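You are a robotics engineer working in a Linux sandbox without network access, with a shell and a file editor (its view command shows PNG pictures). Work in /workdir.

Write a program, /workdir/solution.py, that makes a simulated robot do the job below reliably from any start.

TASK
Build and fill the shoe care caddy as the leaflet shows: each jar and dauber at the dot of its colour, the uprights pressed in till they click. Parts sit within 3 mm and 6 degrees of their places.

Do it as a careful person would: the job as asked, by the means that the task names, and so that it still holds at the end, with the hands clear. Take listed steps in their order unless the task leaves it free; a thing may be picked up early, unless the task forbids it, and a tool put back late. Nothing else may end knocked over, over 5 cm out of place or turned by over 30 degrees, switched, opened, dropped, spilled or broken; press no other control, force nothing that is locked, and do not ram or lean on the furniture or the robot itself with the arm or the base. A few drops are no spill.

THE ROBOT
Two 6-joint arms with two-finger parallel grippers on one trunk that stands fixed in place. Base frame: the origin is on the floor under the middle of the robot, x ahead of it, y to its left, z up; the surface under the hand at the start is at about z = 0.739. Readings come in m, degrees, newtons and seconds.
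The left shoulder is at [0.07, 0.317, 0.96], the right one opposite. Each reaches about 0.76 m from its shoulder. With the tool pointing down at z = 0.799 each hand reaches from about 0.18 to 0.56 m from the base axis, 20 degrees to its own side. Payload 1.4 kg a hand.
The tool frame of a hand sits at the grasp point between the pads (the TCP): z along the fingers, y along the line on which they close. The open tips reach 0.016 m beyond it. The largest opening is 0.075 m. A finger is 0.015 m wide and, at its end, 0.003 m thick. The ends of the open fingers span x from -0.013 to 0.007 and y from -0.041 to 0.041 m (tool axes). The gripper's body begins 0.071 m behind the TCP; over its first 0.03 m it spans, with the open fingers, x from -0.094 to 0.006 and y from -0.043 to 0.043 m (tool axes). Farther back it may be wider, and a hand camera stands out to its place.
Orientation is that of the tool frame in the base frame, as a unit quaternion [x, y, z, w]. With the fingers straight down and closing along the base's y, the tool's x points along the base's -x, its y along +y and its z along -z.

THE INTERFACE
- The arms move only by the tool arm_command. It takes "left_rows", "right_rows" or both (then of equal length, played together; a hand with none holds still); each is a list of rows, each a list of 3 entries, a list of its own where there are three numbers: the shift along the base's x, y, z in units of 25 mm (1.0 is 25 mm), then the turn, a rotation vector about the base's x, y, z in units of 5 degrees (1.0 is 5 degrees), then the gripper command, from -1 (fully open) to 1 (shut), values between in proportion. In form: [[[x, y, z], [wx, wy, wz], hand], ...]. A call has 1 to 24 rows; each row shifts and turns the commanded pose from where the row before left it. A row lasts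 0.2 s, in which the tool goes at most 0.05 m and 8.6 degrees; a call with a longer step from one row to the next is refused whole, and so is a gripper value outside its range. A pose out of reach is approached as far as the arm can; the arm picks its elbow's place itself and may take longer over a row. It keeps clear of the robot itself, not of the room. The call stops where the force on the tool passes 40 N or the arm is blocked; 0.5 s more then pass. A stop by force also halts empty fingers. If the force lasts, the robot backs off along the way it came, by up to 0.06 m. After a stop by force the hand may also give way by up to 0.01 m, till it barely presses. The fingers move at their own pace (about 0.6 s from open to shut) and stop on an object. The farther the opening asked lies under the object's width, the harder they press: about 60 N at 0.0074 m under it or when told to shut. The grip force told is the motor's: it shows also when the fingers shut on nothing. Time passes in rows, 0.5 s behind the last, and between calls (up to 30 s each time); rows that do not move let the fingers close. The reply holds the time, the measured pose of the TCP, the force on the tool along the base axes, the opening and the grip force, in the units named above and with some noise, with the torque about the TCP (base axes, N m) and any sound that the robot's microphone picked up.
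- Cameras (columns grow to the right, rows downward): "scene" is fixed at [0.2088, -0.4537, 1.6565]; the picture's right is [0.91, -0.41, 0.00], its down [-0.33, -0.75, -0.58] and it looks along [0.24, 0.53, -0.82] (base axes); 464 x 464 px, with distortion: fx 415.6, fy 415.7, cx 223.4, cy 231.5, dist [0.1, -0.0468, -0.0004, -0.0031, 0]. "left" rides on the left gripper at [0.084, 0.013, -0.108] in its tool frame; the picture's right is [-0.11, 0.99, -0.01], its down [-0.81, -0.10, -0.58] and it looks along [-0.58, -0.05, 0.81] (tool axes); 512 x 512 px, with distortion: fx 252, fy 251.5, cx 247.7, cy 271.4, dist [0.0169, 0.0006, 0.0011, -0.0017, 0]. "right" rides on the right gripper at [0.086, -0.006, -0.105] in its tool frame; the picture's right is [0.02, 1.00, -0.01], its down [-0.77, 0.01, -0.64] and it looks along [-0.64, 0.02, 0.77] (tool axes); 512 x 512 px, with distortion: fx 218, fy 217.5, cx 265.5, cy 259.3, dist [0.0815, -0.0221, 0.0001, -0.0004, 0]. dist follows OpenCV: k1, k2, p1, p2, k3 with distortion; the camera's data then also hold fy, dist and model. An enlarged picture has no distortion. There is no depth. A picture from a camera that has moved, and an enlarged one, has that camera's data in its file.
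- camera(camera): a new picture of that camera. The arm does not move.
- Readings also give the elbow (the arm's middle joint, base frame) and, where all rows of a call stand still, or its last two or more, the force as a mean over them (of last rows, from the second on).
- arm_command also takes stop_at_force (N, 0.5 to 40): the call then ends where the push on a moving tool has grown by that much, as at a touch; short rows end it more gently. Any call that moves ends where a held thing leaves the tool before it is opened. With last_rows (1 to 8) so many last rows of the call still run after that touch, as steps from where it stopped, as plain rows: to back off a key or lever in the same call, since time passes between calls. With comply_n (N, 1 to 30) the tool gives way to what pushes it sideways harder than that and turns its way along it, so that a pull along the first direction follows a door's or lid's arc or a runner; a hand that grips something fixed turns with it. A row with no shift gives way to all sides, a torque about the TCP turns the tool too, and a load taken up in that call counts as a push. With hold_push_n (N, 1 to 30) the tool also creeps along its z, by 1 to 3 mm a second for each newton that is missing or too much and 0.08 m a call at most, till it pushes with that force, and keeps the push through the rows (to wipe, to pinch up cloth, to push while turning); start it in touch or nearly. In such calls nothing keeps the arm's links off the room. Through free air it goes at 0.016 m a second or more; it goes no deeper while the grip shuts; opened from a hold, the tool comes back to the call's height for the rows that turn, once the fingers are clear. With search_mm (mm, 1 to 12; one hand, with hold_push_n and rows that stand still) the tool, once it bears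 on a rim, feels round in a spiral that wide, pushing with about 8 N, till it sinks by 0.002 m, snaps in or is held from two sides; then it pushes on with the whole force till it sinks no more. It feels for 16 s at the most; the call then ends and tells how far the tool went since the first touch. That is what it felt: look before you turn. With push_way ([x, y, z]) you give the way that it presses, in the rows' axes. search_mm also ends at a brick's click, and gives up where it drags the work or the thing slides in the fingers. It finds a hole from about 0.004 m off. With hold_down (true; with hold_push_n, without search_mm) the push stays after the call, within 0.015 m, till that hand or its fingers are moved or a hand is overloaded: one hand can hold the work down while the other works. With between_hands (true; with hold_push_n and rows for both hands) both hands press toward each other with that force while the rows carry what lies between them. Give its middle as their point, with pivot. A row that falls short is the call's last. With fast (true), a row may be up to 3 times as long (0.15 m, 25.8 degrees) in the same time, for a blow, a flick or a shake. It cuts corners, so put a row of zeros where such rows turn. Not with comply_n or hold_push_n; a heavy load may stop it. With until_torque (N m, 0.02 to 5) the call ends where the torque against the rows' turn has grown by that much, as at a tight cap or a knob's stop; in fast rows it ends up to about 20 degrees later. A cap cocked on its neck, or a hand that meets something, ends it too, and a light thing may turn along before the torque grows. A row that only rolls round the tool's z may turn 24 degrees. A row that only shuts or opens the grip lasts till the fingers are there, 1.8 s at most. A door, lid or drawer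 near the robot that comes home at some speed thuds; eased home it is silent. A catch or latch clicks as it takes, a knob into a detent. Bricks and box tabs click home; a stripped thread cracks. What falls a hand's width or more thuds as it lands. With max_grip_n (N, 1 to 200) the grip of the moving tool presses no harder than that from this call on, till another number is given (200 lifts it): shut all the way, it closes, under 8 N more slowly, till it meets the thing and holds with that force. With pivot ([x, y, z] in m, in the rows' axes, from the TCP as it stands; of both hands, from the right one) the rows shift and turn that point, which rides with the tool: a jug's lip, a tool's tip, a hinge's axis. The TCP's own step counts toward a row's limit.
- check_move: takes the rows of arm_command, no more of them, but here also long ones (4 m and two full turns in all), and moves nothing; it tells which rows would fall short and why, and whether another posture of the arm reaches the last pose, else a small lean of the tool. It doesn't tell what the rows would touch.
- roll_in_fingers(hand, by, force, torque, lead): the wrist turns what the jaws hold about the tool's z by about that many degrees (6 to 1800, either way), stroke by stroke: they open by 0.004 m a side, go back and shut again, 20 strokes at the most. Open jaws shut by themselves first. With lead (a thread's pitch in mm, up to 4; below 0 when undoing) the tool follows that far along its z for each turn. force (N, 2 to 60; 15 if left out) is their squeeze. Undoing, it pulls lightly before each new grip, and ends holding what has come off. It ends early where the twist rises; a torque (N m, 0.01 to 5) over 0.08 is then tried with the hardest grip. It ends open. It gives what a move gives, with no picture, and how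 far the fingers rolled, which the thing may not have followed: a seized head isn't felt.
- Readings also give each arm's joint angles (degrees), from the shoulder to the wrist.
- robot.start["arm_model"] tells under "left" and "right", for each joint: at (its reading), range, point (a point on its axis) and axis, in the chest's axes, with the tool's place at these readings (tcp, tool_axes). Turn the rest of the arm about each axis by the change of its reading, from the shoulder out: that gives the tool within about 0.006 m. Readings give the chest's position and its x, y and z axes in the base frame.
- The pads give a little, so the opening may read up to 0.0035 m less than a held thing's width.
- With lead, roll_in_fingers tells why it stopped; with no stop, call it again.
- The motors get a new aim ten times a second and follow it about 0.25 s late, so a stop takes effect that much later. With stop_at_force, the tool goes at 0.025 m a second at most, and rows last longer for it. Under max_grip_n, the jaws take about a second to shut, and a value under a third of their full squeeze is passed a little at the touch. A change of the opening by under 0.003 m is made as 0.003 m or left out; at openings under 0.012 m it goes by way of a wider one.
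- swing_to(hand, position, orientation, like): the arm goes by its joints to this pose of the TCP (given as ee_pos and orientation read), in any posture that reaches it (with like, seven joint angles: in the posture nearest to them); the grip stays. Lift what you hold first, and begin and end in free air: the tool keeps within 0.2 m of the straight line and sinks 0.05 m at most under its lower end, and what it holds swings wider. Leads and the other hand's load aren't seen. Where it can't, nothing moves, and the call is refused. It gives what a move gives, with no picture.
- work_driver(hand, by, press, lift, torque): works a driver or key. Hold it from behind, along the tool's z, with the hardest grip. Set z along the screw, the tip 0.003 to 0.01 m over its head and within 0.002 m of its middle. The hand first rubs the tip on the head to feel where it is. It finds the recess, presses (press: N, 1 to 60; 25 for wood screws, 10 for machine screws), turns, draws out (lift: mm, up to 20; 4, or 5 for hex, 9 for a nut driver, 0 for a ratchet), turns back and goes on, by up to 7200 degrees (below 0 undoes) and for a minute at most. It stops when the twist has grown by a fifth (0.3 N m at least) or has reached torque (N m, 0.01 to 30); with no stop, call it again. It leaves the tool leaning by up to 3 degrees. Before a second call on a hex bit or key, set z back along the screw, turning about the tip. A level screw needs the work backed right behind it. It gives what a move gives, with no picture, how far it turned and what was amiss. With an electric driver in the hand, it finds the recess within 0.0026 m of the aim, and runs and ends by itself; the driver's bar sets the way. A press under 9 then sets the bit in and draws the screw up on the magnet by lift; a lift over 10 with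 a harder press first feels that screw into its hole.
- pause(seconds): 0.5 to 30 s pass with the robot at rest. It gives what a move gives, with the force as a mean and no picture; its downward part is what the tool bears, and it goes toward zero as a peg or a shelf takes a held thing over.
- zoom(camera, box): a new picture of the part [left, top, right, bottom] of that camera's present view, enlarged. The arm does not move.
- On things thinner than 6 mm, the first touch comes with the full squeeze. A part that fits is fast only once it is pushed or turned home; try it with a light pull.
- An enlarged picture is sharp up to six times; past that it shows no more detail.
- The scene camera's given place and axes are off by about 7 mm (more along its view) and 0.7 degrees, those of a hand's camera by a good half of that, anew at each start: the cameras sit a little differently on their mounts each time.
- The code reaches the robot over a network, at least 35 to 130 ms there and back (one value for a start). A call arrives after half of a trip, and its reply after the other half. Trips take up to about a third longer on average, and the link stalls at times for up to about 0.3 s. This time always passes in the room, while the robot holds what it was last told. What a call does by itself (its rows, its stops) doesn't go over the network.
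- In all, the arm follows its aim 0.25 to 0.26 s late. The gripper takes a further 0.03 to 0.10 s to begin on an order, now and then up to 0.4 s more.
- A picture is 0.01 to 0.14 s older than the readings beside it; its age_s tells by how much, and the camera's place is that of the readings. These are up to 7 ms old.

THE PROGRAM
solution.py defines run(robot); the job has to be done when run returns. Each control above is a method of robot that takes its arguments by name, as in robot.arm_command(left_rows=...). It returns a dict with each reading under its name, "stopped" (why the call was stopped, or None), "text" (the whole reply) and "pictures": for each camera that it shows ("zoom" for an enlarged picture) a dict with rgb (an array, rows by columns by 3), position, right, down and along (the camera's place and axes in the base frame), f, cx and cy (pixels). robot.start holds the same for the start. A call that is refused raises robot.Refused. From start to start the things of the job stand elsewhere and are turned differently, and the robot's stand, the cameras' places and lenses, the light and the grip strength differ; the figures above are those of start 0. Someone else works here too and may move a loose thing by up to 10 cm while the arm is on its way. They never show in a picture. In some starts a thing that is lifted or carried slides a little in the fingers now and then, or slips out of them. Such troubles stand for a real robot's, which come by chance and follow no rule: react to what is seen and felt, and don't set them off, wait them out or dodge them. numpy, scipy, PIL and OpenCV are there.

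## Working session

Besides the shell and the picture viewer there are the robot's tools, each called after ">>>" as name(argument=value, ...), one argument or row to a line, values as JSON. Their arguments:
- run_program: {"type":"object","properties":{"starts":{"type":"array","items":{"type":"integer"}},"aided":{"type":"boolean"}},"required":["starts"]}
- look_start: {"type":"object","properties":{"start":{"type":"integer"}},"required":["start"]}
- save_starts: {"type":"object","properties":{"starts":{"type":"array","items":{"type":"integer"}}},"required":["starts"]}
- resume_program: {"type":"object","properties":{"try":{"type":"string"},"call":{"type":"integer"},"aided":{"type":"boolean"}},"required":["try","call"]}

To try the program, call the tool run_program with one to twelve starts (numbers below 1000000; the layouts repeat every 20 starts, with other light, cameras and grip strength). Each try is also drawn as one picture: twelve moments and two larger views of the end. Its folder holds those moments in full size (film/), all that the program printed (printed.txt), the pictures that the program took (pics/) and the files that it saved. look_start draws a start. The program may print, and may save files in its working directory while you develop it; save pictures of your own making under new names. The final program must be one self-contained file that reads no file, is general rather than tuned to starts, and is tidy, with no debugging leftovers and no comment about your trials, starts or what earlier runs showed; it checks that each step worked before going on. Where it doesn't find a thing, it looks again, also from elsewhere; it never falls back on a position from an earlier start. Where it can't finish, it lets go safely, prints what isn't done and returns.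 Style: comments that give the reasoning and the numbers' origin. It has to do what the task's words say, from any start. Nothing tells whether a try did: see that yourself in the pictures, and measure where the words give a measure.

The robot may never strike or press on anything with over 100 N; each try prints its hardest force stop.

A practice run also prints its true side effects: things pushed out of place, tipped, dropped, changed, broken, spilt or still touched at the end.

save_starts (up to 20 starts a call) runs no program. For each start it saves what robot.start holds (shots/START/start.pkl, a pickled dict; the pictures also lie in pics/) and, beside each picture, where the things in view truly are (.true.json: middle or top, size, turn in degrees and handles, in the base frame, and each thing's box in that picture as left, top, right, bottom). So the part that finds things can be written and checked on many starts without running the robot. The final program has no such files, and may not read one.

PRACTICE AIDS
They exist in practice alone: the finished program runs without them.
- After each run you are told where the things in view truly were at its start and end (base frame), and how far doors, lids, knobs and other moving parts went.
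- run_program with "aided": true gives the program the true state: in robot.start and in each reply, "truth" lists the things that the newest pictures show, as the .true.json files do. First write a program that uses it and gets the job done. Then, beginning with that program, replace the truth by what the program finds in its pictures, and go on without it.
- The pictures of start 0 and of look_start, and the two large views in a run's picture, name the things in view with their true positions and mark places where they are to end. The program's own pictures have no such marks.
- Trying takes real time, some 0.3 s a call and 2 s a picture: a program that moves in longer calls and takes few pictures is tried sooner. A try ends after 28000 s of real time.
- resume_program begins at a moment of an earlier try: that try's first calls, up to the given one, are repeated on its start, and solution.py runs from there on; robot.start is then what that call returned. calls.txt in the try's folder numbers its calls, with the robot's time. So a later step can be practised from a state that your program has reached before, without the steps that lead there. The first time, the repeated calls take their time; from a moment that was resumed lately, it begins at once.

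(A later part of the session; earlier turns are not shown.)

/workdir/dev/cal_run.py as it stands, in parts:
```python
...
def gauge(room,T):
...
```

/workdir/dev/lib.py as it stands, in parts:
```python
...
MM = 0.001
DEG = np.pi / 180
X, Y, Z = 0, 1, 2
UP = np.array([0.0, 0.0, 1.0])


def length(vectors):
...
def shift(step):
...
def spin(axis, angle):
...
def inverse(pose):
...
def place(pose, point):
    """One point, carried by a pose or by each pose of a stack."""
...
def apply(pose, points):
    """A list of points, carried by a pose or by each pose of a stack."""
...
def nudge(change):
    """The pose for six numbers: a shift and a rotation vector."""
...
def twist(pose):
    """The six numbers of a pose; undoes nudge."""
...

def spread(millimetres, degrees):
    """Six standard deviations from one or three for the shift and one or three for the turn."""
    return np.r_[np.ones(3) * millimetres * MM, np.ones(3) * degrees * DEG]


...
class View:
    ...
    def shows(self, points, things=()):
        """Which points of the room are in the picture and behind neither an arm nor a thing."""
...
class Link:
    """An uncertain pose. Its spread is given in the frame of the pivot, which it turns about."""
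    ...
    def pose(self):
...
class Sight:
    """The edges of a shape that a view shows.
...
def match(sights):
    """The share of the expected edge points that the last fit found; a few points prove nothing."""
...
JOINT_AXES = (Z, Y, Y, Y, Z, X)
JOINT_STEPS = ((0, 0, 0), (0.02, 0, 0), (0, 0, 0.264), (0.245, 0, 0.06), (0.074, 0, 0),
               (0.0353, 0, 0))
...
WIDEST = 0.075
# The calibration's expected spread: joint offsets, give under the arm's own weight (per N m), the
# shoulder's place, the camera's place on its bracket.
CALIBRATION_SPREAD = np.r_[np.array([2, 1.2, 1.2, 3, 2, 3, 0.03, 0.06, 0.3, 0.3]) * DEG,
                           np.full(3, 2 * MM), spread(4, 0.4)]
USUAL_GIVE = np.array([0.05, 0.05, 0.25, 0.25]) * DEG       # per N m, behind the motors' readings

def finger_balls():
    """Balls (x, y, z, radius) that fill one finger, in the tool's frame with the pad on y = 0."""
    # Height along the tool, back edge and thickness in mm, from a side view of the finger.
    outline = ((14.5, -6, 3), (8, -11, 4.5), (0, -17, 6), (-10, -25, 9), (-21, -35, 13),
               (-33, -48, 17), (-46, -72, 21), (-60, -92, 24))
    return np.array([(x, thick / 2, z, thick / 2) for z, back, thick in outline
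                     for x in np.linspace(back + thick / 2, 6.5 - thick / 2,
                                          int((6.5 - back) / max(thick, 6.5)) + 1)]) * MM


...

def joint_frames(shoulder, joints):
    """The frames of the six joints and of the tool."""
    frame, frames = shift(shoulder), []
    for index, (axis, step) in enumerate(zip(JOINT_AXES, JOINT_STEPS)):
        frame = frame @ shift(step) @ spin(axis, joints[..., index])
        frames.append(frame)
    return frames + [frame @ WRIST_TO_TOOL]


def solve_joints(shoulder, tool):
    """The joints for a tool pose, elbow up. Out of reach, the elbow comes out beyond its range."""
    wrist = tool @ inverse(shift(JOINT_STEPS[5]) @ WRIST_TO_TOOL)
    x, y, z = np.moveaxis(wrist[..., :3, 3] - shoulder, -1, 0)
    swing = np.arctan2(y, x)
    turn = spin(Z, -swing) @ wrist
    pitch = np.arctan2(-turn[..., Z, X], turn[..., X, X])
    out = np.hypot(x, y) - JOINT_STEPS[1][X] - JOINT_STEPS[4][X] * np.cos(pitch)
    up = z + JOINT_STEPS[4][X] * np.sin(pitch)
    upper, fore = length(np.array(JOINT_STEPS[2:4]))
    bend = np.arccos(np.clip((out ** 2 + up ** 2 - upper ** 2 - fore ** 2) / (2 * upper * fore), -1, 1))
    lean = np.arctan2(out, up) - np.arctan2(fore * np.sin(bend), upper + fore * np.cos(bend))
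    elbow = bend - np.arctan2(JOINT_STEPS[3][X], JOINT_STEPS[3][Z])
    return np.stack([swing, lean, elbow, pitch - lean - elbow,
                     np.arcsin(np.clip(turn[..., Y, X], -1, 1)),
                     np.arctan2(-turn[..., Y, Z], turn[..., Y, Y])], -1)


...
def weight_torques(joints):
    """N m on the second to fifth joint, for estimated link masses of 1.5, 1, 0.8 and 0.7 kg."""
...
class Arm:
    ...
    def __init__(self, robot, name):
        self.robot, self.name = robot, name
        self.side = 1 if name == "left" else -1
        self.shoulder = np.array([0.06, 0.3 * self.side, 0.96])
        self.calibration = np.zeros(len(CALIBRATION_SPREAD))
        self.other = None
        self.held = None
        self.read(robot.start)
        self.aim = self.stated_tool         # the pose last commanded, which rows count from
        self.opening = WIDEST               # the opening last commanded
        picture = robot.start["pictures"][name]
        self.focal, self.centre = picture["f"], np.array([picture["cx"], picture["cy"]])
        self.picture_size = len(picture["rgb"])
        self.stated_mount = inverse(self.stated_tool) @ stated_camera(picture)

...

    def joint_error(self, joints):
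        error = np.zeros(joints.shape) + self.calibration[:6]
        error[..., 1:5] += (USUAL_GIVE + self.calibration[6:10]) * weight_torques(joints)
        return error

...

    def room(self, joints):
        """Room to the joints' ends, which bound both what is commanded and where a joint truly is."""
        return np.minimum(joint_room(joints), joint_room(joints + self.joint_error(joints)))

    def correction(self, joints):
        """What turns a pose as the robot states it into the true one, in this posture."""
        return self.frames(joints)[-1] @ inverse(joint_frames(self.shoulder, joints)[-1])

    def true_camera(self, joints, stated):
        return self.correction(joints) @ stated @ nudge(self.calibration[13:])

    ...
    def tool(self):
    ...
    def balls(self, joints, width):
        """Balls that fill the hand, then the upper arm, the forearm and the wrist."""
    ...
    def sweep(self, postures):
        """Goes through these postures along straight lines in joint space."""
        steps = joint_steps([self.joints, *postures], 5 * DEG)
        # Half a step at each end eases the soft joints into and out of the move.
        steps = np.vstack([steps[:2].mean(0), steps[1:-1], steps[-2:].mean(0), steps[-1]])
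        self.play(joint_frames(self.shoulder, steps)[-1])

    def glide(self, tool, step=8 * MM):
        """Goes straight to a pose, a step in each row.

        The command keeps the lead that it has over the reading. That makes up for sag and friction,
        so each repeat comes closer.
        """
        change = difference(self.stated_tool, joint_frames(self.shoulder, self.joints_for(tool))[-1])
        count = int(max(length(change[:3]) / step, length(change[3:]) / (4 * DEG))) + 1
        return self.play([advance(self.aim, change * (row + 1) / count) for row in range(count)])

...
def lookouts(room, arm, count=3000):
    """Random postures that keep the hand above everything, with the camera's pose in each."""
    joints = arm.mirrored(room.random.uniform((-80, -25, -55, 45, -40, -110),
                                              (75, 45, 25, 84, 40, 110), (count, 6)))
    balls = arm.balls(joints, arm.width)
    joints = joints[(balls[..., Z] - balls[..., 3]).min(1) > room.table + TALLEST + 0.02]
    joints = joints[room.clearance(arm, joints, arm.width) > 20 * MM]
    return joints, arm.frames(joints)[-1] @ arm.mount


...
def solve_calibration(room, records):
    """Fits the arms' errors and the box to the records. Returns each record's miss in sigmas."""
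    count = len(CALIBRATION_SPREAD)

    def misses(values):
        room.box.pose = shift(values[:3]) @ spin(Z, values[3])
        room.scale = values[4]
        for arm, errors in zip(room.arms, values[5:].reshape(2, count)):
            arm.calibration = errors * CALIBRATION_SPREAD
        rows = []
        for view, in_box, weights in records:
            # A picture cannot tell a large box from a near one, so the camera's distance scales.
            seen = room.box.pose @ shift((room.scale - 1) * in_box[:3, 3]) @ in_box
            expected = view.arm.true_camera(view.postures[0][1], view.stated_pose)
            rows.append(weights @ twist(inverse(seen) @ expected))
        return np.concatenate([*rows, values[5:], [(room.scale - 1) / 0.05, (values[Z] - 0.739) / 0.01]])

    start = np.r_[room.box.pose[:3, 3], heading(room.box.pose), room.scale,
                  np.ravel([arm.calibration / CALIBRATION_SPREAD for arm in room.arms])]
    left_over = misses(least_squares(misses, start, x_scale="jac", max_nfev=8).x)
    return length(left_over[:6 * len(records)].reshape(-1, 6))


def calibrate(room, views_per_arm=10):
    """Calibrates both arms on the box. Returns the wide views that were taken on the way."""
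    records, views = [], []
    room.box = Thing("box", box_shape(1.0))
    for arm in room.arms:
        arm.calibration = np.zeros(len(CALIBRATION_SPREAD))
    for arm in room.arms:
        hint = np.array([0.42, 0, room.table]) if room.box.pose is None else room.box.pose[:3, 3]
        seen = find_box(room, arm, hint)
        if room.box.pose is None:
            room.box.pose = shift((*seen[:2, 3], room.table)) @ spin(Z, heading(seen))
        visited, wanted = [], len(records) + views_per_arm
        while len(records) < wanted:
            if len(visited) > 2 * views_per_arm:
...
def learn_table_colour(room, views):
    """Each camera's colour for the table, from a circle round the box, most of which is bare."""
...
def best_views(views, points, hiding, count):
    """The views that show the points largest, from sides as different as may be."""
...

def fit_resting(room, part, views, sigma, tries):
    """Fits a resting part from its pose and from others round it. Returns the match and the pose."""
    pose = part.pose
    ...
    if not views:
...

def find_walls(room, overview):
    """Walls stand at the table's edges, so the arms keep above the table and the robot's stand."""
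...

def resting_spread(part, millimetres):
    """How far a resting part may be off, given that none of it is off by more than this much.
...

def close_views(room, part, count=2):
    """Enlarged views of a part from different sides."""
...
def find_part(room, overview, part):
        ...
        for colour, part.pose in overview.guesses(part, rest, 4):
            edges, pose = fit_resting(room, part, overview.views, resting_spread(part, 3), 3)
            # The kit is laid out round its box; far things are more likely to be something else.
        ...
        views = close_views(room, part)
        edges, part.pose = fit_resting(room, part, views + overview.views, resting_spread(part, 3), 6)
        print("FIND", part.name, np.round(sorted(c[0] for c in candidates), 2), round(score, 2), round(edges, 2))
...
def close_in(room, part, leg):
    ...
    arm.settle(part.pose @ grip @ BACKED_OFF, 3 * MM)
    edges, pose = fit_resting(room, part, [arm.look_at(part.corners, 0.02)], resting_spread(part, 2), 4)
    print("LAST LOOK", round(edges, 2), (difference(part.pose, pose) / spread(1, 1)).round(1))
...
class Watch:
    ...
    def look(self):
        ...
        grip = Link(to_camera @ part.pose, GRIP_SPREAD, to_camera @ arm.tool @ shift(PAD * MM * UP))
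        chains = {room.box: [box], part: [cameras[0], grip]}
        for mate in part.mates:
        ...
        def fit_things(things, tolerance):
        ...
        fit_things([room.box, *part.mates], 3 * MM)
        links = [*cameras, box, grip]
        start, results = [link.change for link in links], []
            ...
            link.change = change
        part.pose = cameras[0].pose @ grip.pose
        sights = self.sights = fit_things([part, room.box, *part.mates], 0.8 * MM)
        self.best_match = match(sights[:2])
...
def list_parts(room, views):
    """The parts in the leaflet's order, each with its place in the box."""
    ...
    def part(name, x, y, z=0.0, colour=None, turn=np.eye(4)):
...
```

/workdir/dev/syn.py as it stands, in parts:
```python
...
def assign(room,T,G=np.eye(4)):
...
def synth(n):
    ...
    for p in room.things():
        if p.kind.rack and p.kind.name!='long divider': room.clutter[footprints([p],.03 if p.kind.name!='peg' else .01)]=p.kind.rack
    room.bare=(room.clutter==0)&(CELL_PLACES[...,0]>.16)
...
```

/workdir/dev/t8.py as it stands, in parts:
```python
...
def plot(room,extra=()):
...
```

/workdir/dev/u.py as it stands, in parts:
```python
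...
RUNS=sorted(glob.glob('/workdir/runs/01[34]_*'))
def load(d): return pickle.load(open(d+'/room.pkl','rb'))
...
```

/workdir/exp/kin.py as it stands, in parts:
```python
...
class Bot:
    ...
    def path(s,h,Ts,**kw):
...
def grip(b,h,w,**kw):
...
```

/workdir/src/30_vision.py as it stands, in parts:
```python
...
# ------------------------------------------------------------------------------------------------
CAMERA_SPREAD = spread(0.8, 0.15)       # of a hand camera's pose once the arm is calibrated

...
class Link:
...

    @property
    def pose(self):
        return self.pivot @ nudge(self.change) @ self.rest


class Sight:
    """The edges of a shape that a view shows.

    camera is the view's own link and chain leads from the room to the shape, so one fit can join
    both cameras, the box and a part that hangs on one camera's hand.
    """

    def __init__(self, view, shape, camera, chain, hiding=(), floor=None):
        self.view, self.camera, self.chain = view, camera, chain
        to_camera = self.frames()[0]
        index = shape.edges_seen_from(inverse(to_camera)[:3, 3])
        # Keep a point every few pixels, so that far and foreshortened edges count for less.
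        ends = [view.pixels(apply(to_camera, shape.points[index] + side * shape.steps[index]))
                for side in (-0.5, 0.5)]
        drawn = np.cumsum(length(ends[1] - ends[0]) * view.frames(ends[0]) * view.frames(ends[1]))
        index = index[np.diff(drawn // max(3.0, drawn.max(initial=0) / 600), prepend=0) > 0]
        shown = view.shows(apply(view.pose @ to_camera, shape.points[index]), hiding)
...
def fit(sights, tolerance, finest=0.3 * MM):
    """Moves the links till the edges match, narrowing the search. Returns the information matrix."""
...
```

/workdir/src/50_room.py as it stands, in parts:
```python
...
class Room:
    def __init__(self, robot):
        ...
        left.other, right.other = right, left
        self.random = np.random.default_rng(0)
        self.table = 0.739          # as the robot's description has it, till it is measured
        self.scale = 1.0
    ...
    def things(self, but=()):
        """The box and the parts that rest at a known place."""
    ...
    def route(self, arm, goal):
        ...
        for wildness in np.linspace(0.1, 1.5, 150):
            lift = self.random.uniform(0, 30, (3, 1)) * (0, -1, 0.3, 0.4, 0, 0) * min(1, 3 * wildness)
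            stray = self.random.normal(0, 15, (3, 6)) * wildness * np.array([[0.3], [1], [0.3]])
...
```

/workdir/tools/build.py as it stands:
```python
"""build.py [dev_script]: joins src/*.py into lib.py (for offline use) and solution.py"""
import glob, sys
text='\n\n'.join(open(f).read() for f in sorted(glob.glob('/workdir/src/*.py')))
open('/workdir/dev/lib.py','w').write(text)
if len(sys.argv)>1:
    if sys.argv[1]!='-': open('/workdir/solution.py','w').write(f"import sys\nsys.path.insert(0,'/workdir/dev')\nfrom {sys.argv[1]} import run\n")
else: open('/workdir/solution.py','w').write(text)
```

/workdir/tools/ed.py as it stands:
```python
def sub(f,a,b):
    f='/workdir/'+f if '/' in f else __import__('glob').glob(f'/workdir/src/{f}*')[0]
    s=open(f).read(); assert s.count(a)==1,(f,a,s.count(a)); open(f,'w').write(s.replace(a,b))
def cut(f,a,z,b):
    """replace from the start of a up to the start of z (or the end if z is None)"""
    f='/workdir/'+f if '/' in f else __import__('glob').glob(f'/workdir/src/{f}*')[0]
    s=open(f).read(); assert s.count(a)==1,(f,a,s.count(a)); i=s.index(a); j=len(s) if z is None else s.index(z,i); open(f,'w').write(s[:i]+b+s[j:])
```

View /workdir/tmp/a.png

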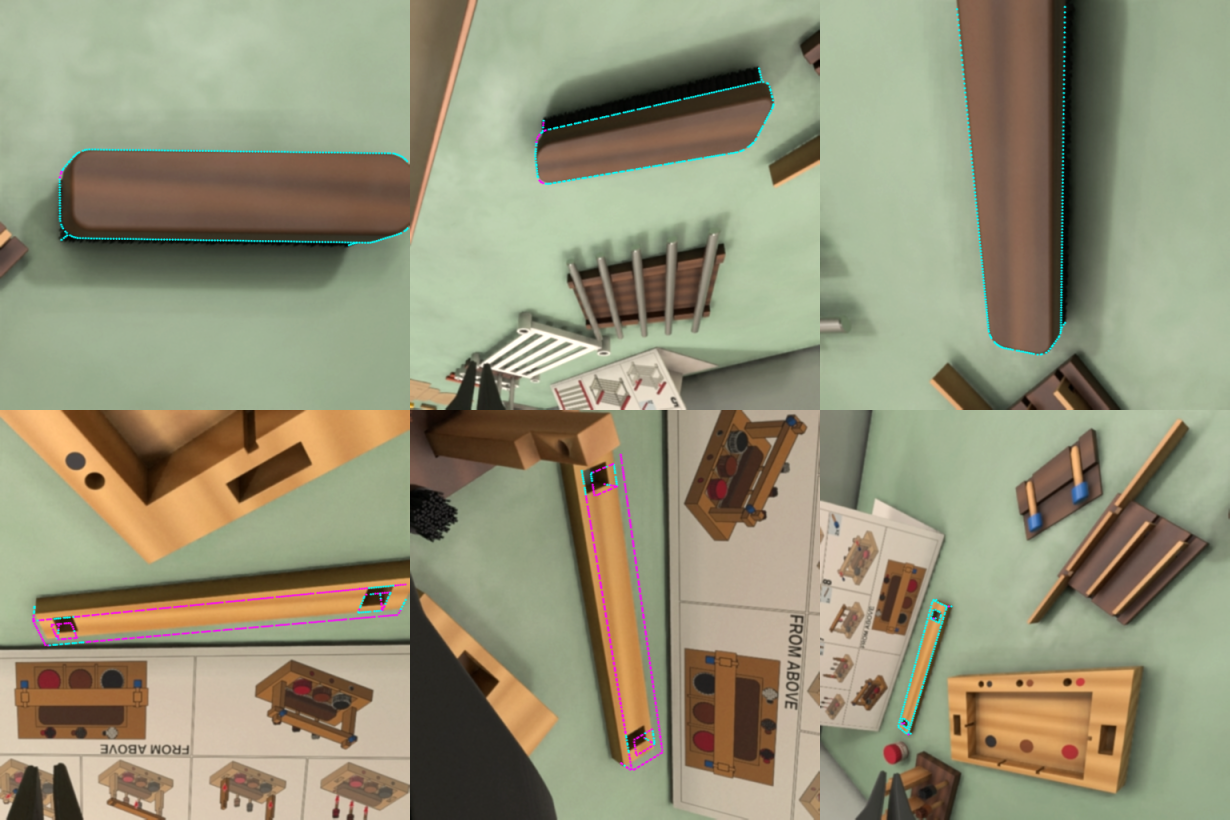

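```bash
cd /workdir/dev && cat > t9.py <<'E'
from syn import *
for d in [RUNS[2],RUNS[3],RUNS[7]]:
    room,views,T=load(d); G=gauge(room,T)
    for v in views: v.labels=None
    learn_table_colour(room,views); room.parts=list_parts(room,views); assign(room,T,G); print('\n',d[-7:],end=' ')
    for p in room.parts: p.pose=fit_resting(room,p,views,resting_spread(p,1),1)[1]
    lastj=None
    for t,v in room.close:
        p=min(room.parts,key=lambda p:length(p.middle-place(G,t['centre']))); j=v.postures[0][1]
        if j is not lastj: print('\n',v.arm.name[0],(j/DEG).round().astype(int),'pitch %d'%(j[1:4].sum()/DEG),end=' '); k=0; first=v.stated_pose
        lastj=j; k+=1
        if k>7: continue
        L=Link(v.pose,spread(.1,(2,2,.01))); S=[Sight(v,p.shape,L,[Link(p.pose,spread(.01,.01))],room.things([p]),room.table+p.kind.rack+MM)]
        if len(S[0].points)<30: continue
        fit(S,8*MM); print('%s(%.1f,%.1f)'%(p.kind.name[:2],*(L.change[3:5]/DEG)) if match(S)>.6 else '?',end=' ')
E
python t9.py; cat ../runs/014_start13/pics/*_zoom.json | head -c 700
```

```text
 _start1 
 l [-20  10   2  70  29 -21] pitch 82 ba(-0.2,0.2) ? ? ? ? up(-0.0,0.1) up(-0.1,-0.1) 
 l [-44  33 -20  49 -20 -30] pitch 62 lo(-0.5,0.3) ? sh(-0.5,0.4) br(-0.0,0.7) pe(-0.5,0.2) pe(-0.5,0.2) 
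 l [-42  41 -41  78 -33  88] pitch 78 lo(-0.0,-0.0) sh(-0.1,-0.1) ? br(0.4,-0.3) 
 l [-27  12   8  81 -39  79] pitch 100 lo(-0.3,0.2) sh(-0.3,0.3) sh(-0.3,0.3) 
 l [-32   9  -3  73  32 100] pitch 79 ? ? ? up(0.3,-0.1) up(0.2,0.2) 
 r [ 45  12  12  51 -34 -42] pitch 74 ? sh(0.3,-0.4) sh(0.5,-0.3) br(0.2,-0.1) pe(0.6,-0.2) pe(0.5,-0.2) 
 r [  51   38  -24   55  -25 -105] pitch 68 ? sh(0.5,0.3) ba(0.9,0.0) pe(0.5,0.5) pe(0.4,0.6) ? 
 r [ 46  42 -39  77  12  77] pitch 79 sh(-0.1,-0.5) da(-0.4,-0.2) da(-0.4,-0.3) ? up(-0.5,-0.5) 
 r [ 40  -2  19  62 -33  93] pitch 79 lo(-0.2,-0.1) sh(-0.2,0.0) br(0.4,0.0) pe(-0.3,-0.0) pe(-0.3,0.0) 
 r [ 38  38 -42  81 -21  95] pitch 76 lo(-0.1,-0.1) ? ? br(0.4,0.1) pe(-0.2,0.0) pe(-0.2,-0.0) 
 start13 
 l [-42  31 -21  46  17 -37] pitch 55 lo(-1.0,-0.1) sh(-1.2,-0.4) sh(-1.1,-0.3) ba(-0.8,-0.3) ? ja(-0.6,-0.5) pe(-0.9,-0.2) 
 l [-33  15  10  52  30  59] pitch 76 ba(-0.2,0.8) ja(-0.5,-0.0) ja(-0.6,0.6) ? ja(-0.3,0.8) ? up(-0.3,0.6) 
 l [-31 -14  20  80  31 -85] pitch 86 ja(-0.2,-0.3) ? ja(-0.3,-0.8) ? ? up(-0.7,-0.1) ? 
 l [ -1 -20  24  59 -22  30] pitch 63 ja(0.1,-0.4) ? ? ? up(-0.4,0.0) ? 
 l [-45  29 -20  66  12 109] pitch 75 lo(0.2,0.1) sh(0.1,0.2) sh(0.2,0.1) ? ? pe(0.2,0.2) pe(0.1,0.2) 
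 r [ 48  45 -42  58 -21  48] pitch 61 ba(-0.2,-0.0) ? ? ja(-0.2,-0.1) da(-0.2,-0.2) up(-0.0,-0.1) up(-0.2,-0.1) 
 r [ 40  37 -17  75 -40 -82] pitch 94 ? sh(-0.1,-0.4) ? br(0.0,-0.2) ba(-0.0,-0.4) pe(-0.0,-0.4) pe(-0.0,-0.3) 
 r [ 18   0  15  60  -3 -22] pitch 73 lo(-0.1,0.1) sh(-0.2,-0.0) sh(-0.2,-0.0) br(-0.0,-0.2) pe(-0.1,-0.0) 
 r [ 44  33 -27  61  15 -99] pitch 66 ? ? ja(0.7,0.1) da(0.5,0.0) up(0.4,-0.0) up(0.5,-0.0) 
 r [ 40  29 -23  67 -25  48] pitch 74 lo(0.2,0.3) sh(0.1,0.2) sh(0.1,0.3) br(0.1,0.2) pe(0.0,0.3) pe(0.1,0.2) 
 _start2 
 l [-44  32 -10  83  38  32] pitch 105 ja(0.2,-0.3) ? ? ja(0.3,-0.5) ? ? up(0.7,0.2) 
 l [-49  38 -29  46 -38 -38] pitch 54 lo(0.3,0.0) sh(0.4,0.0) sh(0.3,0.0) pe(0.3,0.1) pe(0.2,0.1) 
 l [-18   6  15  67  15  36] pitch 87 ja(-0.3,-0.1) ? ? ja(-0.3,-0.2) ? up(-0.2,0.2) up(-0.2,0.2) 
 l [-32  29 -28  64   7 -91] pitch 65 ba(-0.4,-0.4) da(-0.1,-0.1) ? ? up(-0.2,-0.2) up(-0.2,-0.2) 
 l [-45  31 -29  51 -13  83] pitch 53 lo(0.3,-0.1) ? sh(-1.2,1.1) pe(0.5,-0.2) pe(0.5,-0.1) 
 r [ 40  42 -51  79 -13  31] pitch 71 ba(-0.5,-0.0) da(-0.6,0.1) ? ? pe(-0.1,0.2) pe(-0.2,0.0) up(-0.5,-0.0) 
 r [ 36  -7  24  61 -17 -89] pitch 77 lo(1.0,-0.1) ? sh(0.1,-0.1) ba(0.1,-0.2) pe(0.1,-0.1) pe(0.2,-0.0) 
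 r [ 13  -5  24  48   0 -37] pitch 67 lo(-0.4,-0.1) sh(-1.6,0.6) sh(-0.5,-0.2) br(-0.5,-0.1) pe(-0.4,-0.1) pe(-0.4,-0.3) 
 r [ 35  -2  18  66 -31 101] pitch 81 lo(-0.3,0.3) sh(-0.2,0.4) sh(-0.3,0.5) pe(-0.3,0.4) pe(-0.3,0.4) 
 r [23 -5 24 53 12  8] pitch 71 lo(-0.2,-0.2) sh(-1.2,-0.9) ? pe(-0.1,-0.0) pe(-0.2,-0.1) {"position": [0.2407, 0.0972, 1.2779], "right": [-0.3932, 0.6638, -0.6362], "down": [0.5756, 0.7172, 0.3927], "along": [0.7169, -0.2118, -0.6642], "f": 219.8, "cx": 266.1, "cy": 247.8, "age_s": 0.021}{"position": [0.2415, 0.098, 1.2777], "right": [-0.3947, 0.6633, -0.6359], "down": [0.5741, 0.7183, 0.393], "along": [0.7174, -0.21, -0.6643], "f": 837.1, "cx": 10.0, "cy": 494.3, "age_s": 0.027}{"position": [0.241, 0.0976, 1.2778], "right": [-0.3933, 0.6641, -0.6359], "down": [0.5755, 0.7172, 0.393], "along": [0.717, -0.2114, -0.6643], "f": 375.0, "cx": 455.4, "cy": 422.4, "age_s": 0.021}{"position": [0.2409, 0.0976, 1.2779], "right": [-0.3933, 0.6641, -0.6359], "down": [0.5755, 0.7172, 0.393],
```

```bash
cd /workdir/dev && cat > ba.py <<'E'
from syn import *
out={}
for d in RUNS[2:]:
    room,views,T=load(d); G=gauge(room,T)
    learn_table_colour(room,views); room.parts=list_parts(room,views); assign(room,T,G)
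    th=[p for p in room.things() if p.kind.name in('box','bar','brush','upright','peg','jar','long divider')]
    L={p:Link(p.pose,spread(.4,(.1,.1,.4)),shift(p.middle)) for p in th}; W=Link(np.eye(4),spread(.01,(.001,.001,.5)),room.box.pose)
    post={}
    for v in views+[v for t,v in room.close]: post.setdefault(id(v.postures[0][1]),[]).append(v)
    C={k:Link(vs[0].pose,spread(3,1)) for k,vs in post.items()}
    def sights(k): return [s for v in post[k][:4] for p in th if v.shows(p.corners).any() for s in [Sight(v,p.shape,C[k],[W,L[p]],room.things([p]),room.table+p.kind.rack+MM)] if len(s.points)>10]
    S={}
    for k in post:
        S[k]=sights(k)
        if not S[k]: continue
        fit(S[k],7*MM,1*MM)
        for l in [W,*L.values()]: l.change=np.zeros(6)
    keys=[k for k in post if S[k] and match(S[k])>.6]; A=[s for k in keys for s in S[k]]
    info=fit(A,1*MM,.5*MM); links=list(dict.fromkeys(l for s in A for l in(s.camera,*s.chain))); cov=np.linalg.inv(info)
    rec=[]
    for k in keys:
        i=links.index(C[k])*6; v=post[k][0]
        rec.append((v.arm.name,v.postures[0][1],v.stated_pose,inverse(W.pose@G)@C[k].pose,cov[i:i+6,i:i+6],list(post).index(k),C[k].change))
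    out[d]=rec; print(d,len(keys),len(post),match(A),flush=True)
pickle.dump(out,open('../tmp/ba.pkl','wb'))
E
time python ba.py
```

```text
/workdir/runs/014_start1 38 38 0.9233996538558943
/workdir/runs/014_start13 38 38 0.9253288366327449
/workdir/runs/014_start17 38 38 0.9097651948716906
/workdir/runs/014_start18 38 38 0.9195428516875803
/workdir/runs/014_start19 38 38 0.9213530582621497
/workdir/runs/014_start2 38 38 0.9322272982732769
/workdir/runs/014_start3 38 38 0.925907842892047
/workdir/runs/014_start9 38 38 0.9147429914294885
real	0m47.046s
user	1m15.744s
sys	0m0.464s
```

```bash
cd /workdir/dev && cat > ba2.py <<'E'
from u import *
out=pickle.load(open('../tmp/ba.pkl','rb'))
def solve(rec,side,extra):
    sh=np.array([.06,.3*side,.96]); J=np.array([r[1] for r in rec]); St=np.array([r[2] for r in rec]); Tr=np.array([r[3] for r in rec])
    W=[np.linalg.cholesky(np.linalg.inv(r[4]+np.diag(spread(.5,.1)**2))).T for r in rec]
    dJ=np.sign(np.diff(J,axis=0,prepend=J[:1])); rel=inverse(joint_frames(sh,J)[-1])@St; tq=weight_torques(J)
    fr=joint_frames(sh,J); t6=np.cross(fr[-1][:,:3,0],-UP); t6=(t6*fr[5][:,:3,0]).sum(1)
    TQ=np.c_[0*t6,tq,t6*.1]
    F={'gain':[J],'sq':[J,J**2],'dir':[dJ],'play':[np.tanh(TQ/.03)],'tq':[TQ/(np.abs(TQ).max(0)+1e-9)],'s2':[np.sin(2*J),np.cos(2*J)],'s1':[np.sin(J),np.cos(J)]}; F=[f for e in extra for f in F[e]]
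    def res(x,raw=False):
        c=x[:19]*CALIBRATION_SPREAD; e=np.zeros(J.shape)+c[:6]; e[:,1:5]+=(USUAL_GIVE+c[6:10])*tq
        for i,f in enumerate(F): e+=f*x[19+6*i:25+6*i]*DEG
        P=joint_frames(sh+c[10:13],J+e)[-1]@rel@nudge(c[13:]); D=[twist(a) for a in inverse(Tr)@P]
        return np.array(D) if raw else np.concatenate([w@a for w,a in zip(W,D)]+[x])
    s=least_squares(res,np.zeros(19+6*len(F)),loss='soft_l1',f_scale=2,max_nfev=12); return s,res(s.x,True)
if __name__=='__main__':
  for extra in [(),('gain',),('sq',),('dir',),('play',),('tq',),('s2',)]:
    print(extra,[int(2*solve([r for r in rec if r[0]==n],sd,extra)[0].cost) for rec in out.values() for n,sd in(('left',1),('right',-1))])
E
python ba2.py
```

```text
() [256, 280, 370, 99, 147, 234, 103, 107, 99, 190, 259, 232, 166, 105, 116, 145]
('gain',) [245, 260, 363, 98, 121, 228, 92, 105, 94, 173, 255, 220, 149, 99, 100, 126]
('sq',) [220, 244, 340, 87, 119, 222, 90, 101, 83, 167, 248, 207, 132, 98, 96, 113]
('dir',) [217, 263, 345, 79, 112, 218, 92, 85, 88, 161, 243, 205, 124, 90, 87, 109]
('play',) [249, 266, 359, 97, 142, 227, 96, 105, 96, 184, 258, 230, 154, 100, 106, 124]
('tq',) [251, 270, 357, 97, 143, 231, 99, 105, 97, 184, 258, 227, 162, 102, 110, 130]
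('s2',) [213, 237, 336, 84, 124, 220, 85, 101, 81, 168, 243, 207, 126, 98, 94, 111]
```

```bash
cd /workdir/dev && python - <<'E'
from ba2 import *
np.set_printoptions(precision=1)
for key,n,sd in [('t13','left',1),('t17','left',1),('t2','left',1)]:
    rec=[r for d in out if d.endswith(key) for r in out[d] if r[0]==n]; s,D=solve(rec,sd,())
    print(key,s.x)
    for r,d in zip(rec,D): print((r[1]/DEG).round().astype(int),d/spread(1,1),r[6][3:]/DEG)
E
```

```text
t13 [ 0.  -0.1 -0.2  0.6  0.1 -0.7  0.3  0.6  1.5  0.   3.7  0.2  0.2  0.1 -0.9  0.7 -1.   0.4  0. ]
[-21  11 -35  84 -31 -62] [ 1.7 -1.   2.1 -0.   0.   0. ] [-0.2  0.  -0.3]
[-70  19 -16  54  35  88] [-0.9 -2.  -2.6 -0.5  0.4 -0.3] [ 0.4 -0.   0.1]
[ -73    7  -13   45   38 -108] [-3.1  5.8  2.1  0.1  0.7 -0.7] [-0.2 -0.7  0.3]
[-20  -4  15  46 -20  57] [-0.4 -1.6 -0.   0.1 -0.1 -0.2] [-0.2  0.2 -0.1]
[-39   8 -32  83  20   3] [ 2.8 -1.2  1.3  0.1 -0.1 -0.1] [-0.4  0.3 -0.2]
[-22 -19  16  53 -14 -91] [-0.5  0.5  1.4 -0.2  0.5 -0.1] [ 0.1 -0.3 -0.2]
[ -56   12  -35   68    7 -107] [-0.5  4.8  0.9  0.2  0.2 -0.5] [-0.4 -0.1  0.2]
[-57 -12  24  75  14  58] [ 1.9 -1.7 -0.9 -0.8  0.1  0.2] [ 0.5  0.6 -0.2]
[-33  31 -37  82  -8  95] [-0.1 -2.4  1.5 -0.2 -0.   0. ] [0.3 0.4 0. ]
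[-65 -12  24  52  11 -27] [ 0.7  1.8 -0.4 -0.3 -0.3 -0.7] [-0.1  0.4  0.3]
[-24   1  22  79  28  34] [-1.9  0.3  0.6  0.   0.2  0.8] [-0.8  0.8 -1. ]
[-61  22 -20  68 -23 -96] [ 1.3  0.3 -1.5  0.5 -0.6 -0.2] [-0.7  0.3 -0.1]
[-31   0  17  80  32  52] [ 0.6  1.3 -0.1  0.2 -0.3  0.6] [-0.6  1.2 -0.8]
[ -48   27  -39   83  -32 -103] [ 2.2  0.1  0.7  0.4 -0.5  0. ] [-0.7  0.2 -0.3]
[-42  31 -21  46  17 -37] [-0.2 -1.3 -1.1  0.2  0.1 -0. ] [-0.6 -0.1 -0.4]
[-33  15  10  52  30  59] [ 0.3  0.5 -0.3  0.1 -0.2  0.1] [-0.4  0.9 -0.3]
[-31 -14  20  80  31 -85] [-0.2  3.4  0.1  0.   0.1  0.2] [-0.4 -0.3 -1.2]
[ -1 -20  24  59 -22  30] [-1.2  0.9 -0.7  0.5  0.2  0.3] [-0.6 -0.1 -0.5]
[-45  29 -20  66  12 109] [-0.4 -2.3 -0.9 -0.5  0.1 -0. ] [ 0.7  0.3 -0.1]
t17 [-0.2 -1.   0.6 -1.   0.2  1.8  0.4 -0.8  0.2  1.1 -5.5 -1.4  0.5 -1.   0.6  0.8  0.8 -0.3  0.3]
[-34  -4   0  76  -1 -91] [ 0.9  1.1  0.4  0.2 -0.1 -0.1] [-0.2  0.1  0. ]
[-60   9  12  76  20  94] [-0.9 -0.3 -1.  -0.2  0.1  0.3] [ 0.2  0.  -0.4]
[ -6 -11   9  73 -17 -62] [ 0.5 -0.8  0.1 -0.1  0.1 -0.1] [ 0.  -0.1 -0. ]
[-22 -13  21  78  -6  95] [-0.1 -0.7  0.1 -0.  -0.   0.1] [ 0.1  0.1 -0.2]
[-15   5  -1  80  18  18] [-0.4  0.1 -0.   0.2  0.2  0.1] [-0.2 -0.1 -0.2]
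[-29 -18  23  67  18  47] [-0.8  0.   0.2  0.   0.   0.1] [ 0.1 -0.  -0.3]
[ -69   16   -2   78   27 -100] [ 1.3  4.2 -0.5  0.6 -0.4 -0.3] [-0.3  0.5  0.2]
[-40 -10  21  80 -14   4] [ 1.  -0.2 -0.2 -0.1 -0.1 -0.2] [0.1 0.2 0.1]
[-19  -3  16  80   9 -26] [-0.6  0.3 -0.2  0.1  0.3  0. ] [-0.1 -0.3 -0.2]
[-40  16  -4  76   6  93] [-0.4 -0.3 -0.5 -0.2  0.   0.3] [ 0.3  0.1 -0.3]
[-64  22 -30  70  13  33] [ 1.  -0.3 -0.8 -0.1 -0.  -0.1] [0.2 0.2 0.1]
[-21 -11  24  74  37 -95] [-0.7  0.   0.3 -0.1  0.2 -0.1] [ 0.3 -0.   0.1]
[-53  17 -20  62   4  -6] [ 2.3  0.5 -0.7 -0.1 -0.3 -0.5] [0.1 0.4 0.5]
[ -21  -17   13   74   34 -104] [-0.5 -0.1  0.8 -0.2  0.2 -0.1] [ 0.3 -0.   0.2]
[-34  29 -24  65  21 -44] [ 0.3 -0.  -0.1  0.2 -0.2 -0.1] [-0.2  0.3 -0.1]
[-37  10  24  83  35  82] [ 0.9  1.3 -1.9  0.  -0.3  0.5] [-0.2  0.4 -0.6]
[-21   8  13  48  24  15] [ 0.8 -1.1 -0.8  0.1  0.  -0.2] [-0.   0.   0.1]
[-38  21 -12  74  17 109] [ 0.4 -1.2 -1.1 -0.4 -0.   0.2] [ 0.4  0.2 -0.3]
[-11 -16  22  82  12 -54] [-1.3 -0.2 -0.7 -0.2  0.2  0.1] [ 0.3 -0.2 -0.2]
t2 [-0.  -0.3  0.3 -0.1  0.4  0.7  0.   0.1  1.1  0.2  0.6 -1.3 -0.2 -0.1  0.2 -1.1 -0.5  0.7  0.8]
[-39 -16 -16  62 -19 110] [-3.1 -1.3 -3.1  0.3  0.3 -0.4] [-0.2 -0.5  0.1]
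[-50   9  -3  69   2 -93] [ 0.1  0.6 -0.1  0.4 -0.2 -0. ] [-0.4 -0.   0. ]
[-66   1 -26  80  37  47] [ 0.9 -2.6 -1.7 -0.   0.1 -0.2] [ 0.1 -0.2  0.3]
[  -8  -10   17   70  -34 -105] [-0.6  0.4  2.6 -0.1  0.2  0.1] [-0.1 -0.4 -0.1]
[-49 -18  22  70 -14  14] [ 0.1  0.  -0.5 -0.2 -0.2 -0. ] [0.4 0.2 0.2]
[-46  36 -38  81   3  60] [ 0.6 -1.9 -0.1 -0.   0.1  0. ] [ 0.3 -0.2  0. ]
[ -27   22  -46   82  -25 -106] [-1.2  0.7  2.1 -0.   0.3 -0. ] [-0.1 -0.3  0.1]
[-72 -14  13  77  20 -30] [ 0.9  1.1  0.2 -0.2 -0.2 -0.3] [0.2 0.1 0.3]
[-71  34 -38  82  16 -96] [-0.4  3.4 -0.9  0.4 -0.3 -0.3] [-0.5  0.1  0.3]
[-44 -12   4  74 -25 -59] [ 1.   1.8  0.5  0.1 -0.  -0.3] [-0.1  0.   0.4]
[-29   2  25  82  29   2] [ 1.1  0.3 -2.2  0.1 -0.4  0.4] [-0.3  0.6 -0.4]
[-50  32 -27  69 -37 -86] [-0.2 -0.6 -0.4  0.4 -0.3  0. ] [-0.5  0.2  0.1]
[-58  17 -23  62   4  21] [ 0.4  0.3 -0.4 -0.   0.2 -0.1] [ 0.3 -0.3  0.1]
[-17   5 -10  83  15 -99] [ 0.2 -0.6  2.1 -0.3  0.2  0.3] [ 0.2 -0.4 -0.4]
[-44  32 -10  83  38  32] [ 4.5  0.3 -1.6 -0.4 -0.8  0.3] [ 0.4  1.  -0.2]
[-49  38 -29  46 -38 -38] [ 1.   1.3 -0.5 -0.1  0.  -0.4] [0.3 0.1 0.5]
[-18   6  15  67  15  36] [ 1.   2.9 -1.4  0.8 -0.2  0. ] [-0.7  0.2  0.1]
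[-32  29 -28  64   7 -91] [ 0.7 -0.4  0.5  0.3  0.2  0.3] [-0.3 -0.3 -0.2]
[-45  31 -29  51 -13  83] [-1.2 -0.2  1.  -0.2  0.1  0. ] [ 0.4 -0.4 -0.2]
```

```bash
cd /workdir/dev && cat > ba3.py <<'E'
from u import *
out=pickle.load(open('../tmp/ba.pkl','rb'))
def solve(rec,side,ex,gen=()):
    sh=np.array([.06,.3*side,.96]); J=np.array([r[1] for r in rec]); St=np.array([r[2] for r in rec]); Tr=np.array([r[3] for r in rec])
    W=np.array([np.linalg.cholesky(np.linalg.inv(r[4]+np.diag(spread(.5,.1)**2))).T for r in rec])
    rel=inverse(joint_frames(sh,J)[-1])@St; tq=weight_torques(J); dJ=np.sign(np.diff(J,axis=0,prepend=J[:1]))
    F={'gain':[J],'dir':[dJ],'s1':[np.sin(J),np.cos(J)]}; F=[f for e in gen for f in F[e]]
    def res(x,raw=False):
        c=x[:19]*CALIBRATION_SPREAD; e=np.zeros(J.shape)+c[:6]; e[:,1:5]+=(USUAL_GIVE+c[6:10])*tq
        for i,f in enumerate(F): e+=f*x[19+len(ex)+6*i:][:6]*DEG
        N=np.zeros((6,6))
        for (j,k),v in zip(ex,x[19:]): N[j,k]=v*(3*MM if k<3 else DEG)
        f=shift(sh+c[10:13])
        for j in range(6): f=f@shift(JOINT_STEPS[j])@nudge(N[j])@spin(JOINT_AXES[j],(J+e)[:,j])
        E=inverse(Tr)@f@rel@nudge(c[13:]); D=np.c_[E[:,:3,3],Rotation.from_matrix(E[:,:3,:3]).as_rotvec()]
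        return D if raw else np.r_[(W@D[...,None]).ravel(),x]
    s=least_squares(res,np.zeros(19+len(ex)+6*len(F)),max_nfev=6); return s,res(s.x,True)
ARMS=[([r for r in rec if r[0]==n],sd) for rec in out.values() for n,sd in(('left',1),('right',-1))]
if __name__=='__main__':
  for j in range(6):
    print(j,[int(np.mean([2*solve(r,sd,[(j,k)])[0].cost for r,sd in ARMS])) for k in range(6)])
  print('all',[int(2*solve(r,sd,[(j,k) for j in range(6) for k in range(6)])[0].cost) for r,sd in ARMS])
E
python ba3.py
```

```text
0 [7066657, 7070172, 7069933, 7065724, 7052440, 7070218]
1 [7068023, 7068813, 7069933, 7065864, 7062545, 7069943]
2 [7069410, 7068813, 7068732, 7061555, 7069281, 7061479]
3 [7068149, 7068813, 7070104, 7068164, 7067191, 7060630]
4 [7070338, 7068813, 7067985, 7067553, 7063662, 7068579]
5 [7067917, 7068627, 7067985, 7070835, 7013902, 7067966]
all [7225773, 7258031, 7227803, 7267302, 6420155, 7625350, 6742058, 7229650, 6812837, 7043449, 6690287, 6538552, 6288149, 6586043, 6579592, 6999668]
```

```bash
cd /workdir/dev && sed -i 's/@f@rel@/@f@WRIST_TO_TOOL@rel@/' ba3.py && python ba3.py
```

```text
0 [227, 238, 238, 197, 102, 239]
1 [236, 235, 238, 201, 239, 238]
2 [239, 235, 237, 233, 239, 231]
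3 [237, 235, 238, 236, 239, 236]
4 [236, 235, 237, 237, 237, 239]
5 [239, 225, 237, 239, 234, 230]
all [92, 84, 75, 55, 73, 60, 56, 70, 50, 66, 80, 46, 80, 48, 82, 74]
```

```bash
cd /workdir/dev && python - <<'E'
from ba3 import *
np.set_printoptions(precision=1)
B=[(0,3),(0,4)]
for r,sd in ARMS:
    s,D=solve(r,sd,B); print(int(2*s.cost),s.x,D.std(0)/spread(1,.1))
for g in('gain','dir','s1'): print(g,np.mean([2*solve(r,sd,B,(g,))[0].cost for r,sd in ARMS]))
print([int(np.mean([2*solve(r,sd,B+[e])[0].cost for r,sd in ARMS])) for e in[(0,5),(5,1),(5,0),(5,4),(5,5),(2,2),(3,0),(1,3)]])
E
```

```text
163 [ 0.4  0.2 -0.2 -1.3 -0.9 -0.4  0.   0.1  0.   2.  -8.   0.1  0.4 -0.1  0.5  0.2 -0.9 -0.3 -0.3  0.  -1.1] [0.7 0.9 0.7 1.1 1.1 1.7]
109 [-0.2  0.8 -0.  -0.3  0.9 -0.  -0.2 -0.3 -0.2  1.6 -1.7 -0.8  0.5  0.7 -0.8 -2.7  0.1 -0.5 -0.6 -0.2 -1.4] [1.1 0.9 0.8 1.6 1.5 1.1]
111 [ 0.1  0.8  0.   0.7 -0.3 -0.7 -0.4  0.1  1.   2.1  4.5  0.7 -0.3  0.1 -0.8  0.7 -0.8  0.3  0.  -0.  -1.5] [1.3 1.3 0.9 0.9 1.7 1. ]
91 [-0.3 -0.2 -0.5 -0.8  0.6 -0.2  0.1  0.3 -0.3  0.8 -5.8  0.2 -0.5  0.2  0.3 -1.3 -1.3  0.3  0.2 -0.2 -0.4] [0.7 0.7 0.5 0.9 1.  0.8]
113 [-0.1 -0.   0.3 -1.   0.   1.8 -0.4 -0.5  0.6  1.8 -5.6 -1.   0.3 -1.   0.6  0.9  0.7 -0.2  0.4 -0.1 -1. ] [0.7 0.5 0.6 1.  1.5 1.6]
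94 [ 0.   0.1  0.1 -0.9  0.1  0.2 -0.3  0.6  0.6  1.6 -4.6 -1.   1.6 -0.1  0.6  0.1 -0.3 -0.   0.  -0.2 -1. ] [0.8 0.9 0.6 1.1 0.9 1.3]
75 [-0.2 -0.1  0.4 -0.1  0.8  0.4 -0.4 -0.1  1.1  2.4  1.1 -0.8  0.8 -0.1  0.2  0.6  1.2  0.8  0.7 -0.2 -0.5] [0.4 0.6 0.5 0.8 1.3 1.1]
88 [-0.1 -0.1  0.3  0.2  0.2 -1.1 -0.   0.1  0.7  1.1  2.5  1.   0.7  0.5  0.1  0.9  1.1  0.5  0.1  0.  -0.5] [0.5 1.  0.7 0.9 0.9 1.1]
62 [-0.3 -0.2  0.2 -0.1  1.  -1.5 -0.1  0.1  0.5  1.5  0.4  0.1 -0.8  1.2  1.4 -0.4  0.1 -0.  -0.8 -0.2 -0.6] [0.5 1.  0.5 1.2 1.  1.1]
90 [-0.   0.1 -0.2  0.7  0.  -0.8 -0.  -0.4  0.2  1.6  3.1  1.  -0.7  0.8  0.3  0.7  0.1  0.2 -0.2 -0.3 -0.7] [0.9 0.8 0.9 1.3 1.2 1.1]
101 [-0.   0.1  0.3 -0.   0.1  0.6 -0.1  0.1  0.8  1.5  1.7 -0.9 -0.6 -0.1 -0.  -0.9 -0.7  0.6  0.7  0.  -1.1] [1.2 1.  1.  1.5 1.7 1.1]
66 [-0.3  0.3  0.   0.5  1.2 -0.6 -0.2 -0.   0.2  1.5  3.9 -0.4 -0.8  0.1  0.6  0.4 -0.2  0.3  0.1 -0.2 -1.1] [0.6 0.5 0.4 0.7 1.  0.9]
122 [-0.  -0.2  0.2  0.6  0.5  0.7 -0.2  0.5  1.   1.8  5.5 -1.5 -0.8  0.9 -1.2  1.3  0.9 -0.4 -0.5  0.1 -0.6] [0.6 0.8 0.7 1.4 1.1 1. ]
64 [-0.  -0.3  0.2 -0.3  0.   0.3  0.2 -0.3  0.1  1.4 -0.7  0.3 -0.4 -0.3  0.2 -0.8 -1.4 -0.2 -0.  -0.1 -0.6] [0.7 0.7 0.6 0.6 1.2 1.1]
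139 [-0.1 -0.2 -0.3  1.   0.3 -0.2  0.   0.9  0.9  2.   6.9  0.1 -2.  -0.7 -0.  -1.5 -0.4 -0.4 -0.1 -0.1 -0.3] [0.6 0.6 0.6 1.4 1.  1. ]
88 [-0.1 -0.3  0.1  0.   0.4 -0.2 -0.   0.2  0.4  1.8  1.4  0.4 -0.5  0.4  0.9 -1.5 -0.4  0.5  0.2 -0.3 -0.5] [0.8 0.9 0.6 1.4 1.6 1.6]
gain 83.71453334572448
dir 74.46906441615306
s1 79.88190483972191
[98, 97, 98, 95, 98, 97, 97, 98]
```

```bash
cd /workdir && python - <<'E'
import sys; sys.path.insert(0,'tools')
from ed import *
cut('40',"# The calibration's expected spread",'\n\ndef finger_balls','''# What the calibration finds: the joints' offsets, their give under the arm's own weight (per N m,
# behind the motors' readings), the pose of the arm's foot and that of the camera on its bracket.
# The usual values and their spreads come from fitting this model to measured camera poses.
OFFSETS, GIVE, FOOT, BRACKET = slice(0, 6), slice(6, 10), slice(10, 16), slice(16, 22)
USUAL_CALIBRATION = np.r_[np.zeros(6), 0.05, 0.05, 0.35, 0.85, 0, 0, 0, 0, -0.8, np.zeros(7)] * DEG
CALIBRATION_SPREAD = np.r_[np.array([0.8, 0.8, 0.8, 3, 2, 3, 0.03, 0.05, 0.3, 0.3]) * DEG,
                           spread((9, 2, 2), (0.25, 0.6, 0.01)), spread(4, 0.4)]
''')
sub('40','''def joint_frames(shoulder, joints):
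    """The frames of the six joints and of the tool."""
    frame, frames = shift(shoulder), []''','''def joint_frames(foot, joints):
    """The frames of the six joints and of the tool."""
    frame, frames = foot, []''')
sub('40','def solve_joints(shoulder, tool):','def solve_joints(foot, tool):')
sub('40','    wrist = tool @ inverse(','    wrist = inverse(foot) @ tool @ inverse(')
sub('40','wrist[..., :3, 3] - shoulder','wrist[..., :3, 3]')
sub('40','self.calibration = np.zeros(len(CALIBRATION_SPREAD))','self.calibration = USUAL_CALIBRATION')
cut('40','    def joint_error','    def room(','''    @property
    def foot(self):
        return shift(self.shoulder) @ nudge(self.calibration[FOOT])

    def joint_error(self, joints):
        error = np.zeros(joints.shape) + self.calibration[OFFSETS]
        error[..., 1:5] += self.calibration[GIVE] * weight_torques(joints)
        return error

    def frames(self, joints):
        return joint_frames(self.foot, joints + self.joint_error(joints))

    def stated(self, joints):
        """The tool's pose as the robot states it in this posture."""
        return joint_frames(shift(self.shoulder), joints)[-1]

    def joints_for(self, tool):
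        true = solve_joints(self.foot, tool)
        return true - self.joint_error(true - self.calibration[OFFSETS])

''')
sub('40','inverse(joint_frames(self.shoulder, joints)[-1])','inverse(self.stated(joints))')
sub('40','stated @ nudge(self.calibration[13:])','stated @ nudge(self.calibration[BRACKET])')
sub('40','nudge(self.calibration[13:])','nudge(self.calibration[BRACKET])')
sub('40','joint_frames(self.shoulder, steps)[-1]','self.stated(steps)')
sub('40','joint_frames(self.shoulder, self.joints_for(tool))[-1]','self.stated(self.joints_for(tool))')
sub('55','arm.calibration = errors * CAL','arm.calibration = USUAL_CALIBRATION + errors * CAL')
sub('55','np.ravel([arm.calibration / CALIBRATION_SPREAD for arm in room.arms])]','np.ravel([(arm.calibration - USUAL_CALIBRATION) / CALIBRATION_SPREAD for arm in room.arms])]')
sub('55','arm.calibration = np.zeros(len(CALIBRATION_SPREAD))','arm.calibration = USUAL_CALIBRATION')
sub('30','spread(0.8, 0.15)  ','spread(1.2, 0.25)  ')
cut('60','def fit_resting','def find_walls','''def fit_resting(room, part, views, millimetres, tries):
    """Fits a resting part that is about so far off its pose. Returns the match and the pose.

    From one view, the pose is such that the part lies right for that view's hand, errors and all.
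    """
    hiding = room.things(but=[part]) + [room.stand]
    views = best_views(views, apply(part.pose, part.kind.balls[:, :3]), hiding, 5)
    if not views:
        return 0, part.pose
    # Parts in a rack have a little play, and a round part shows no turn about its own axis.
    loose = 1.5 if part.kind.rack else 0.3
    reach = length((part.corners - part.middle)[:, :2]).max()
    yaw = 0.1 if len(part.kind.turns) > 2 and abs(part.pose[Z, Z]) > 0.9 else millimetres * MM / reach / DEG
    link = Link(part.pose, spread((millimetres, millimetres, loose), (loose, loose, yaw)), shift(part.middle))
    cameras = [Link(view.pose, CAMERA_SPREAD) for view in views]

    def fit_once(tolerance):
        sights = [Sight(view, part.shape, camera, [link], hiding, room.table + part.kind.rack * part.racked + MM)
                  for view, camera in zip(views, cameras)]
        fit(sights, tolerance, 0.5 * MM)
        return match(sights)

    best_of(tries, link, cameras, lambda: fit_once(max(3, millimetres / 2) * MM))
    return fit_once(MM), (views[0].pose @ inverse(cameras[0].pose) @ link.pose if len(views) == 1 else link.pose)


''')
cut('60','def resting_spread','def close_views','')
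sub('60','overview.views, resting_spread(part, 3), 3)','overview.views, 3, 3)')
sub('60','overview.views, resting_spread(part, 3), 6)','overview.views, 3, 6)')
sub('70','resting_spread(part, 2), 4','2, 4')
sub('80','resting_spread(part, millimetres)','millimetres')
open('src/30_vision.py','a').write('''

def best_of(tries, link, others, fit_once, enough=0.95):
    """Repeats a fit with the link started at random, and leaves all links as the best one had them.

    A thin part's two edges look alike, so a single fit may settle on the wrong one.
    """
    links = [link, *others]
    start, results = [each.change for each in links], []
    while len(results) < tries and not any(quality > enough for quality, _ in results):
        for each, change in zip(links, start):
            each.change = change
        if results:
            link.change = link.change + RANDOM.normal(size=6) * link.sigma
        results.append((fit_once(), [each.change for each in links]))
    for each, change in zip(links, max(results, key=lambda result: result[0])[1]):
        each.change = change
''')
cut('75','        links = [*cameras, box, grip]','        part.pose = cameras[0].pose @ grip.pose\n        sights','''        best_of(6, grip, [*cameras, box], lambda: match(fit_things(chains, 2 * MM)[:2]), self.best_match - 0.08)
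''')
sub('75','chains = {room.box: [box], part: [cameras[0], grip]}','chains = {part: [cameras[0], grip], room.box: [box]}')
sub('75','fit_things([part, room.box, *part.mates], 0.8 * MM)','fit_things(chains, 0.8 * MM)')
sub('50','        self.random = np.random.default_rng(0)\n','')
sub('10','UP = np.array([0.0, 0.0, 1.0])\n','UP = np.array([0.0, 0.0, 1.0])\nRANDOM = np.random.default_rng(0)\n')
E
sed -i 's/room\.random\./RANDOM./; s/self\.random\./RANDOM./' src/*.py; python tools/build.py drv
```

```text
(no output)
```

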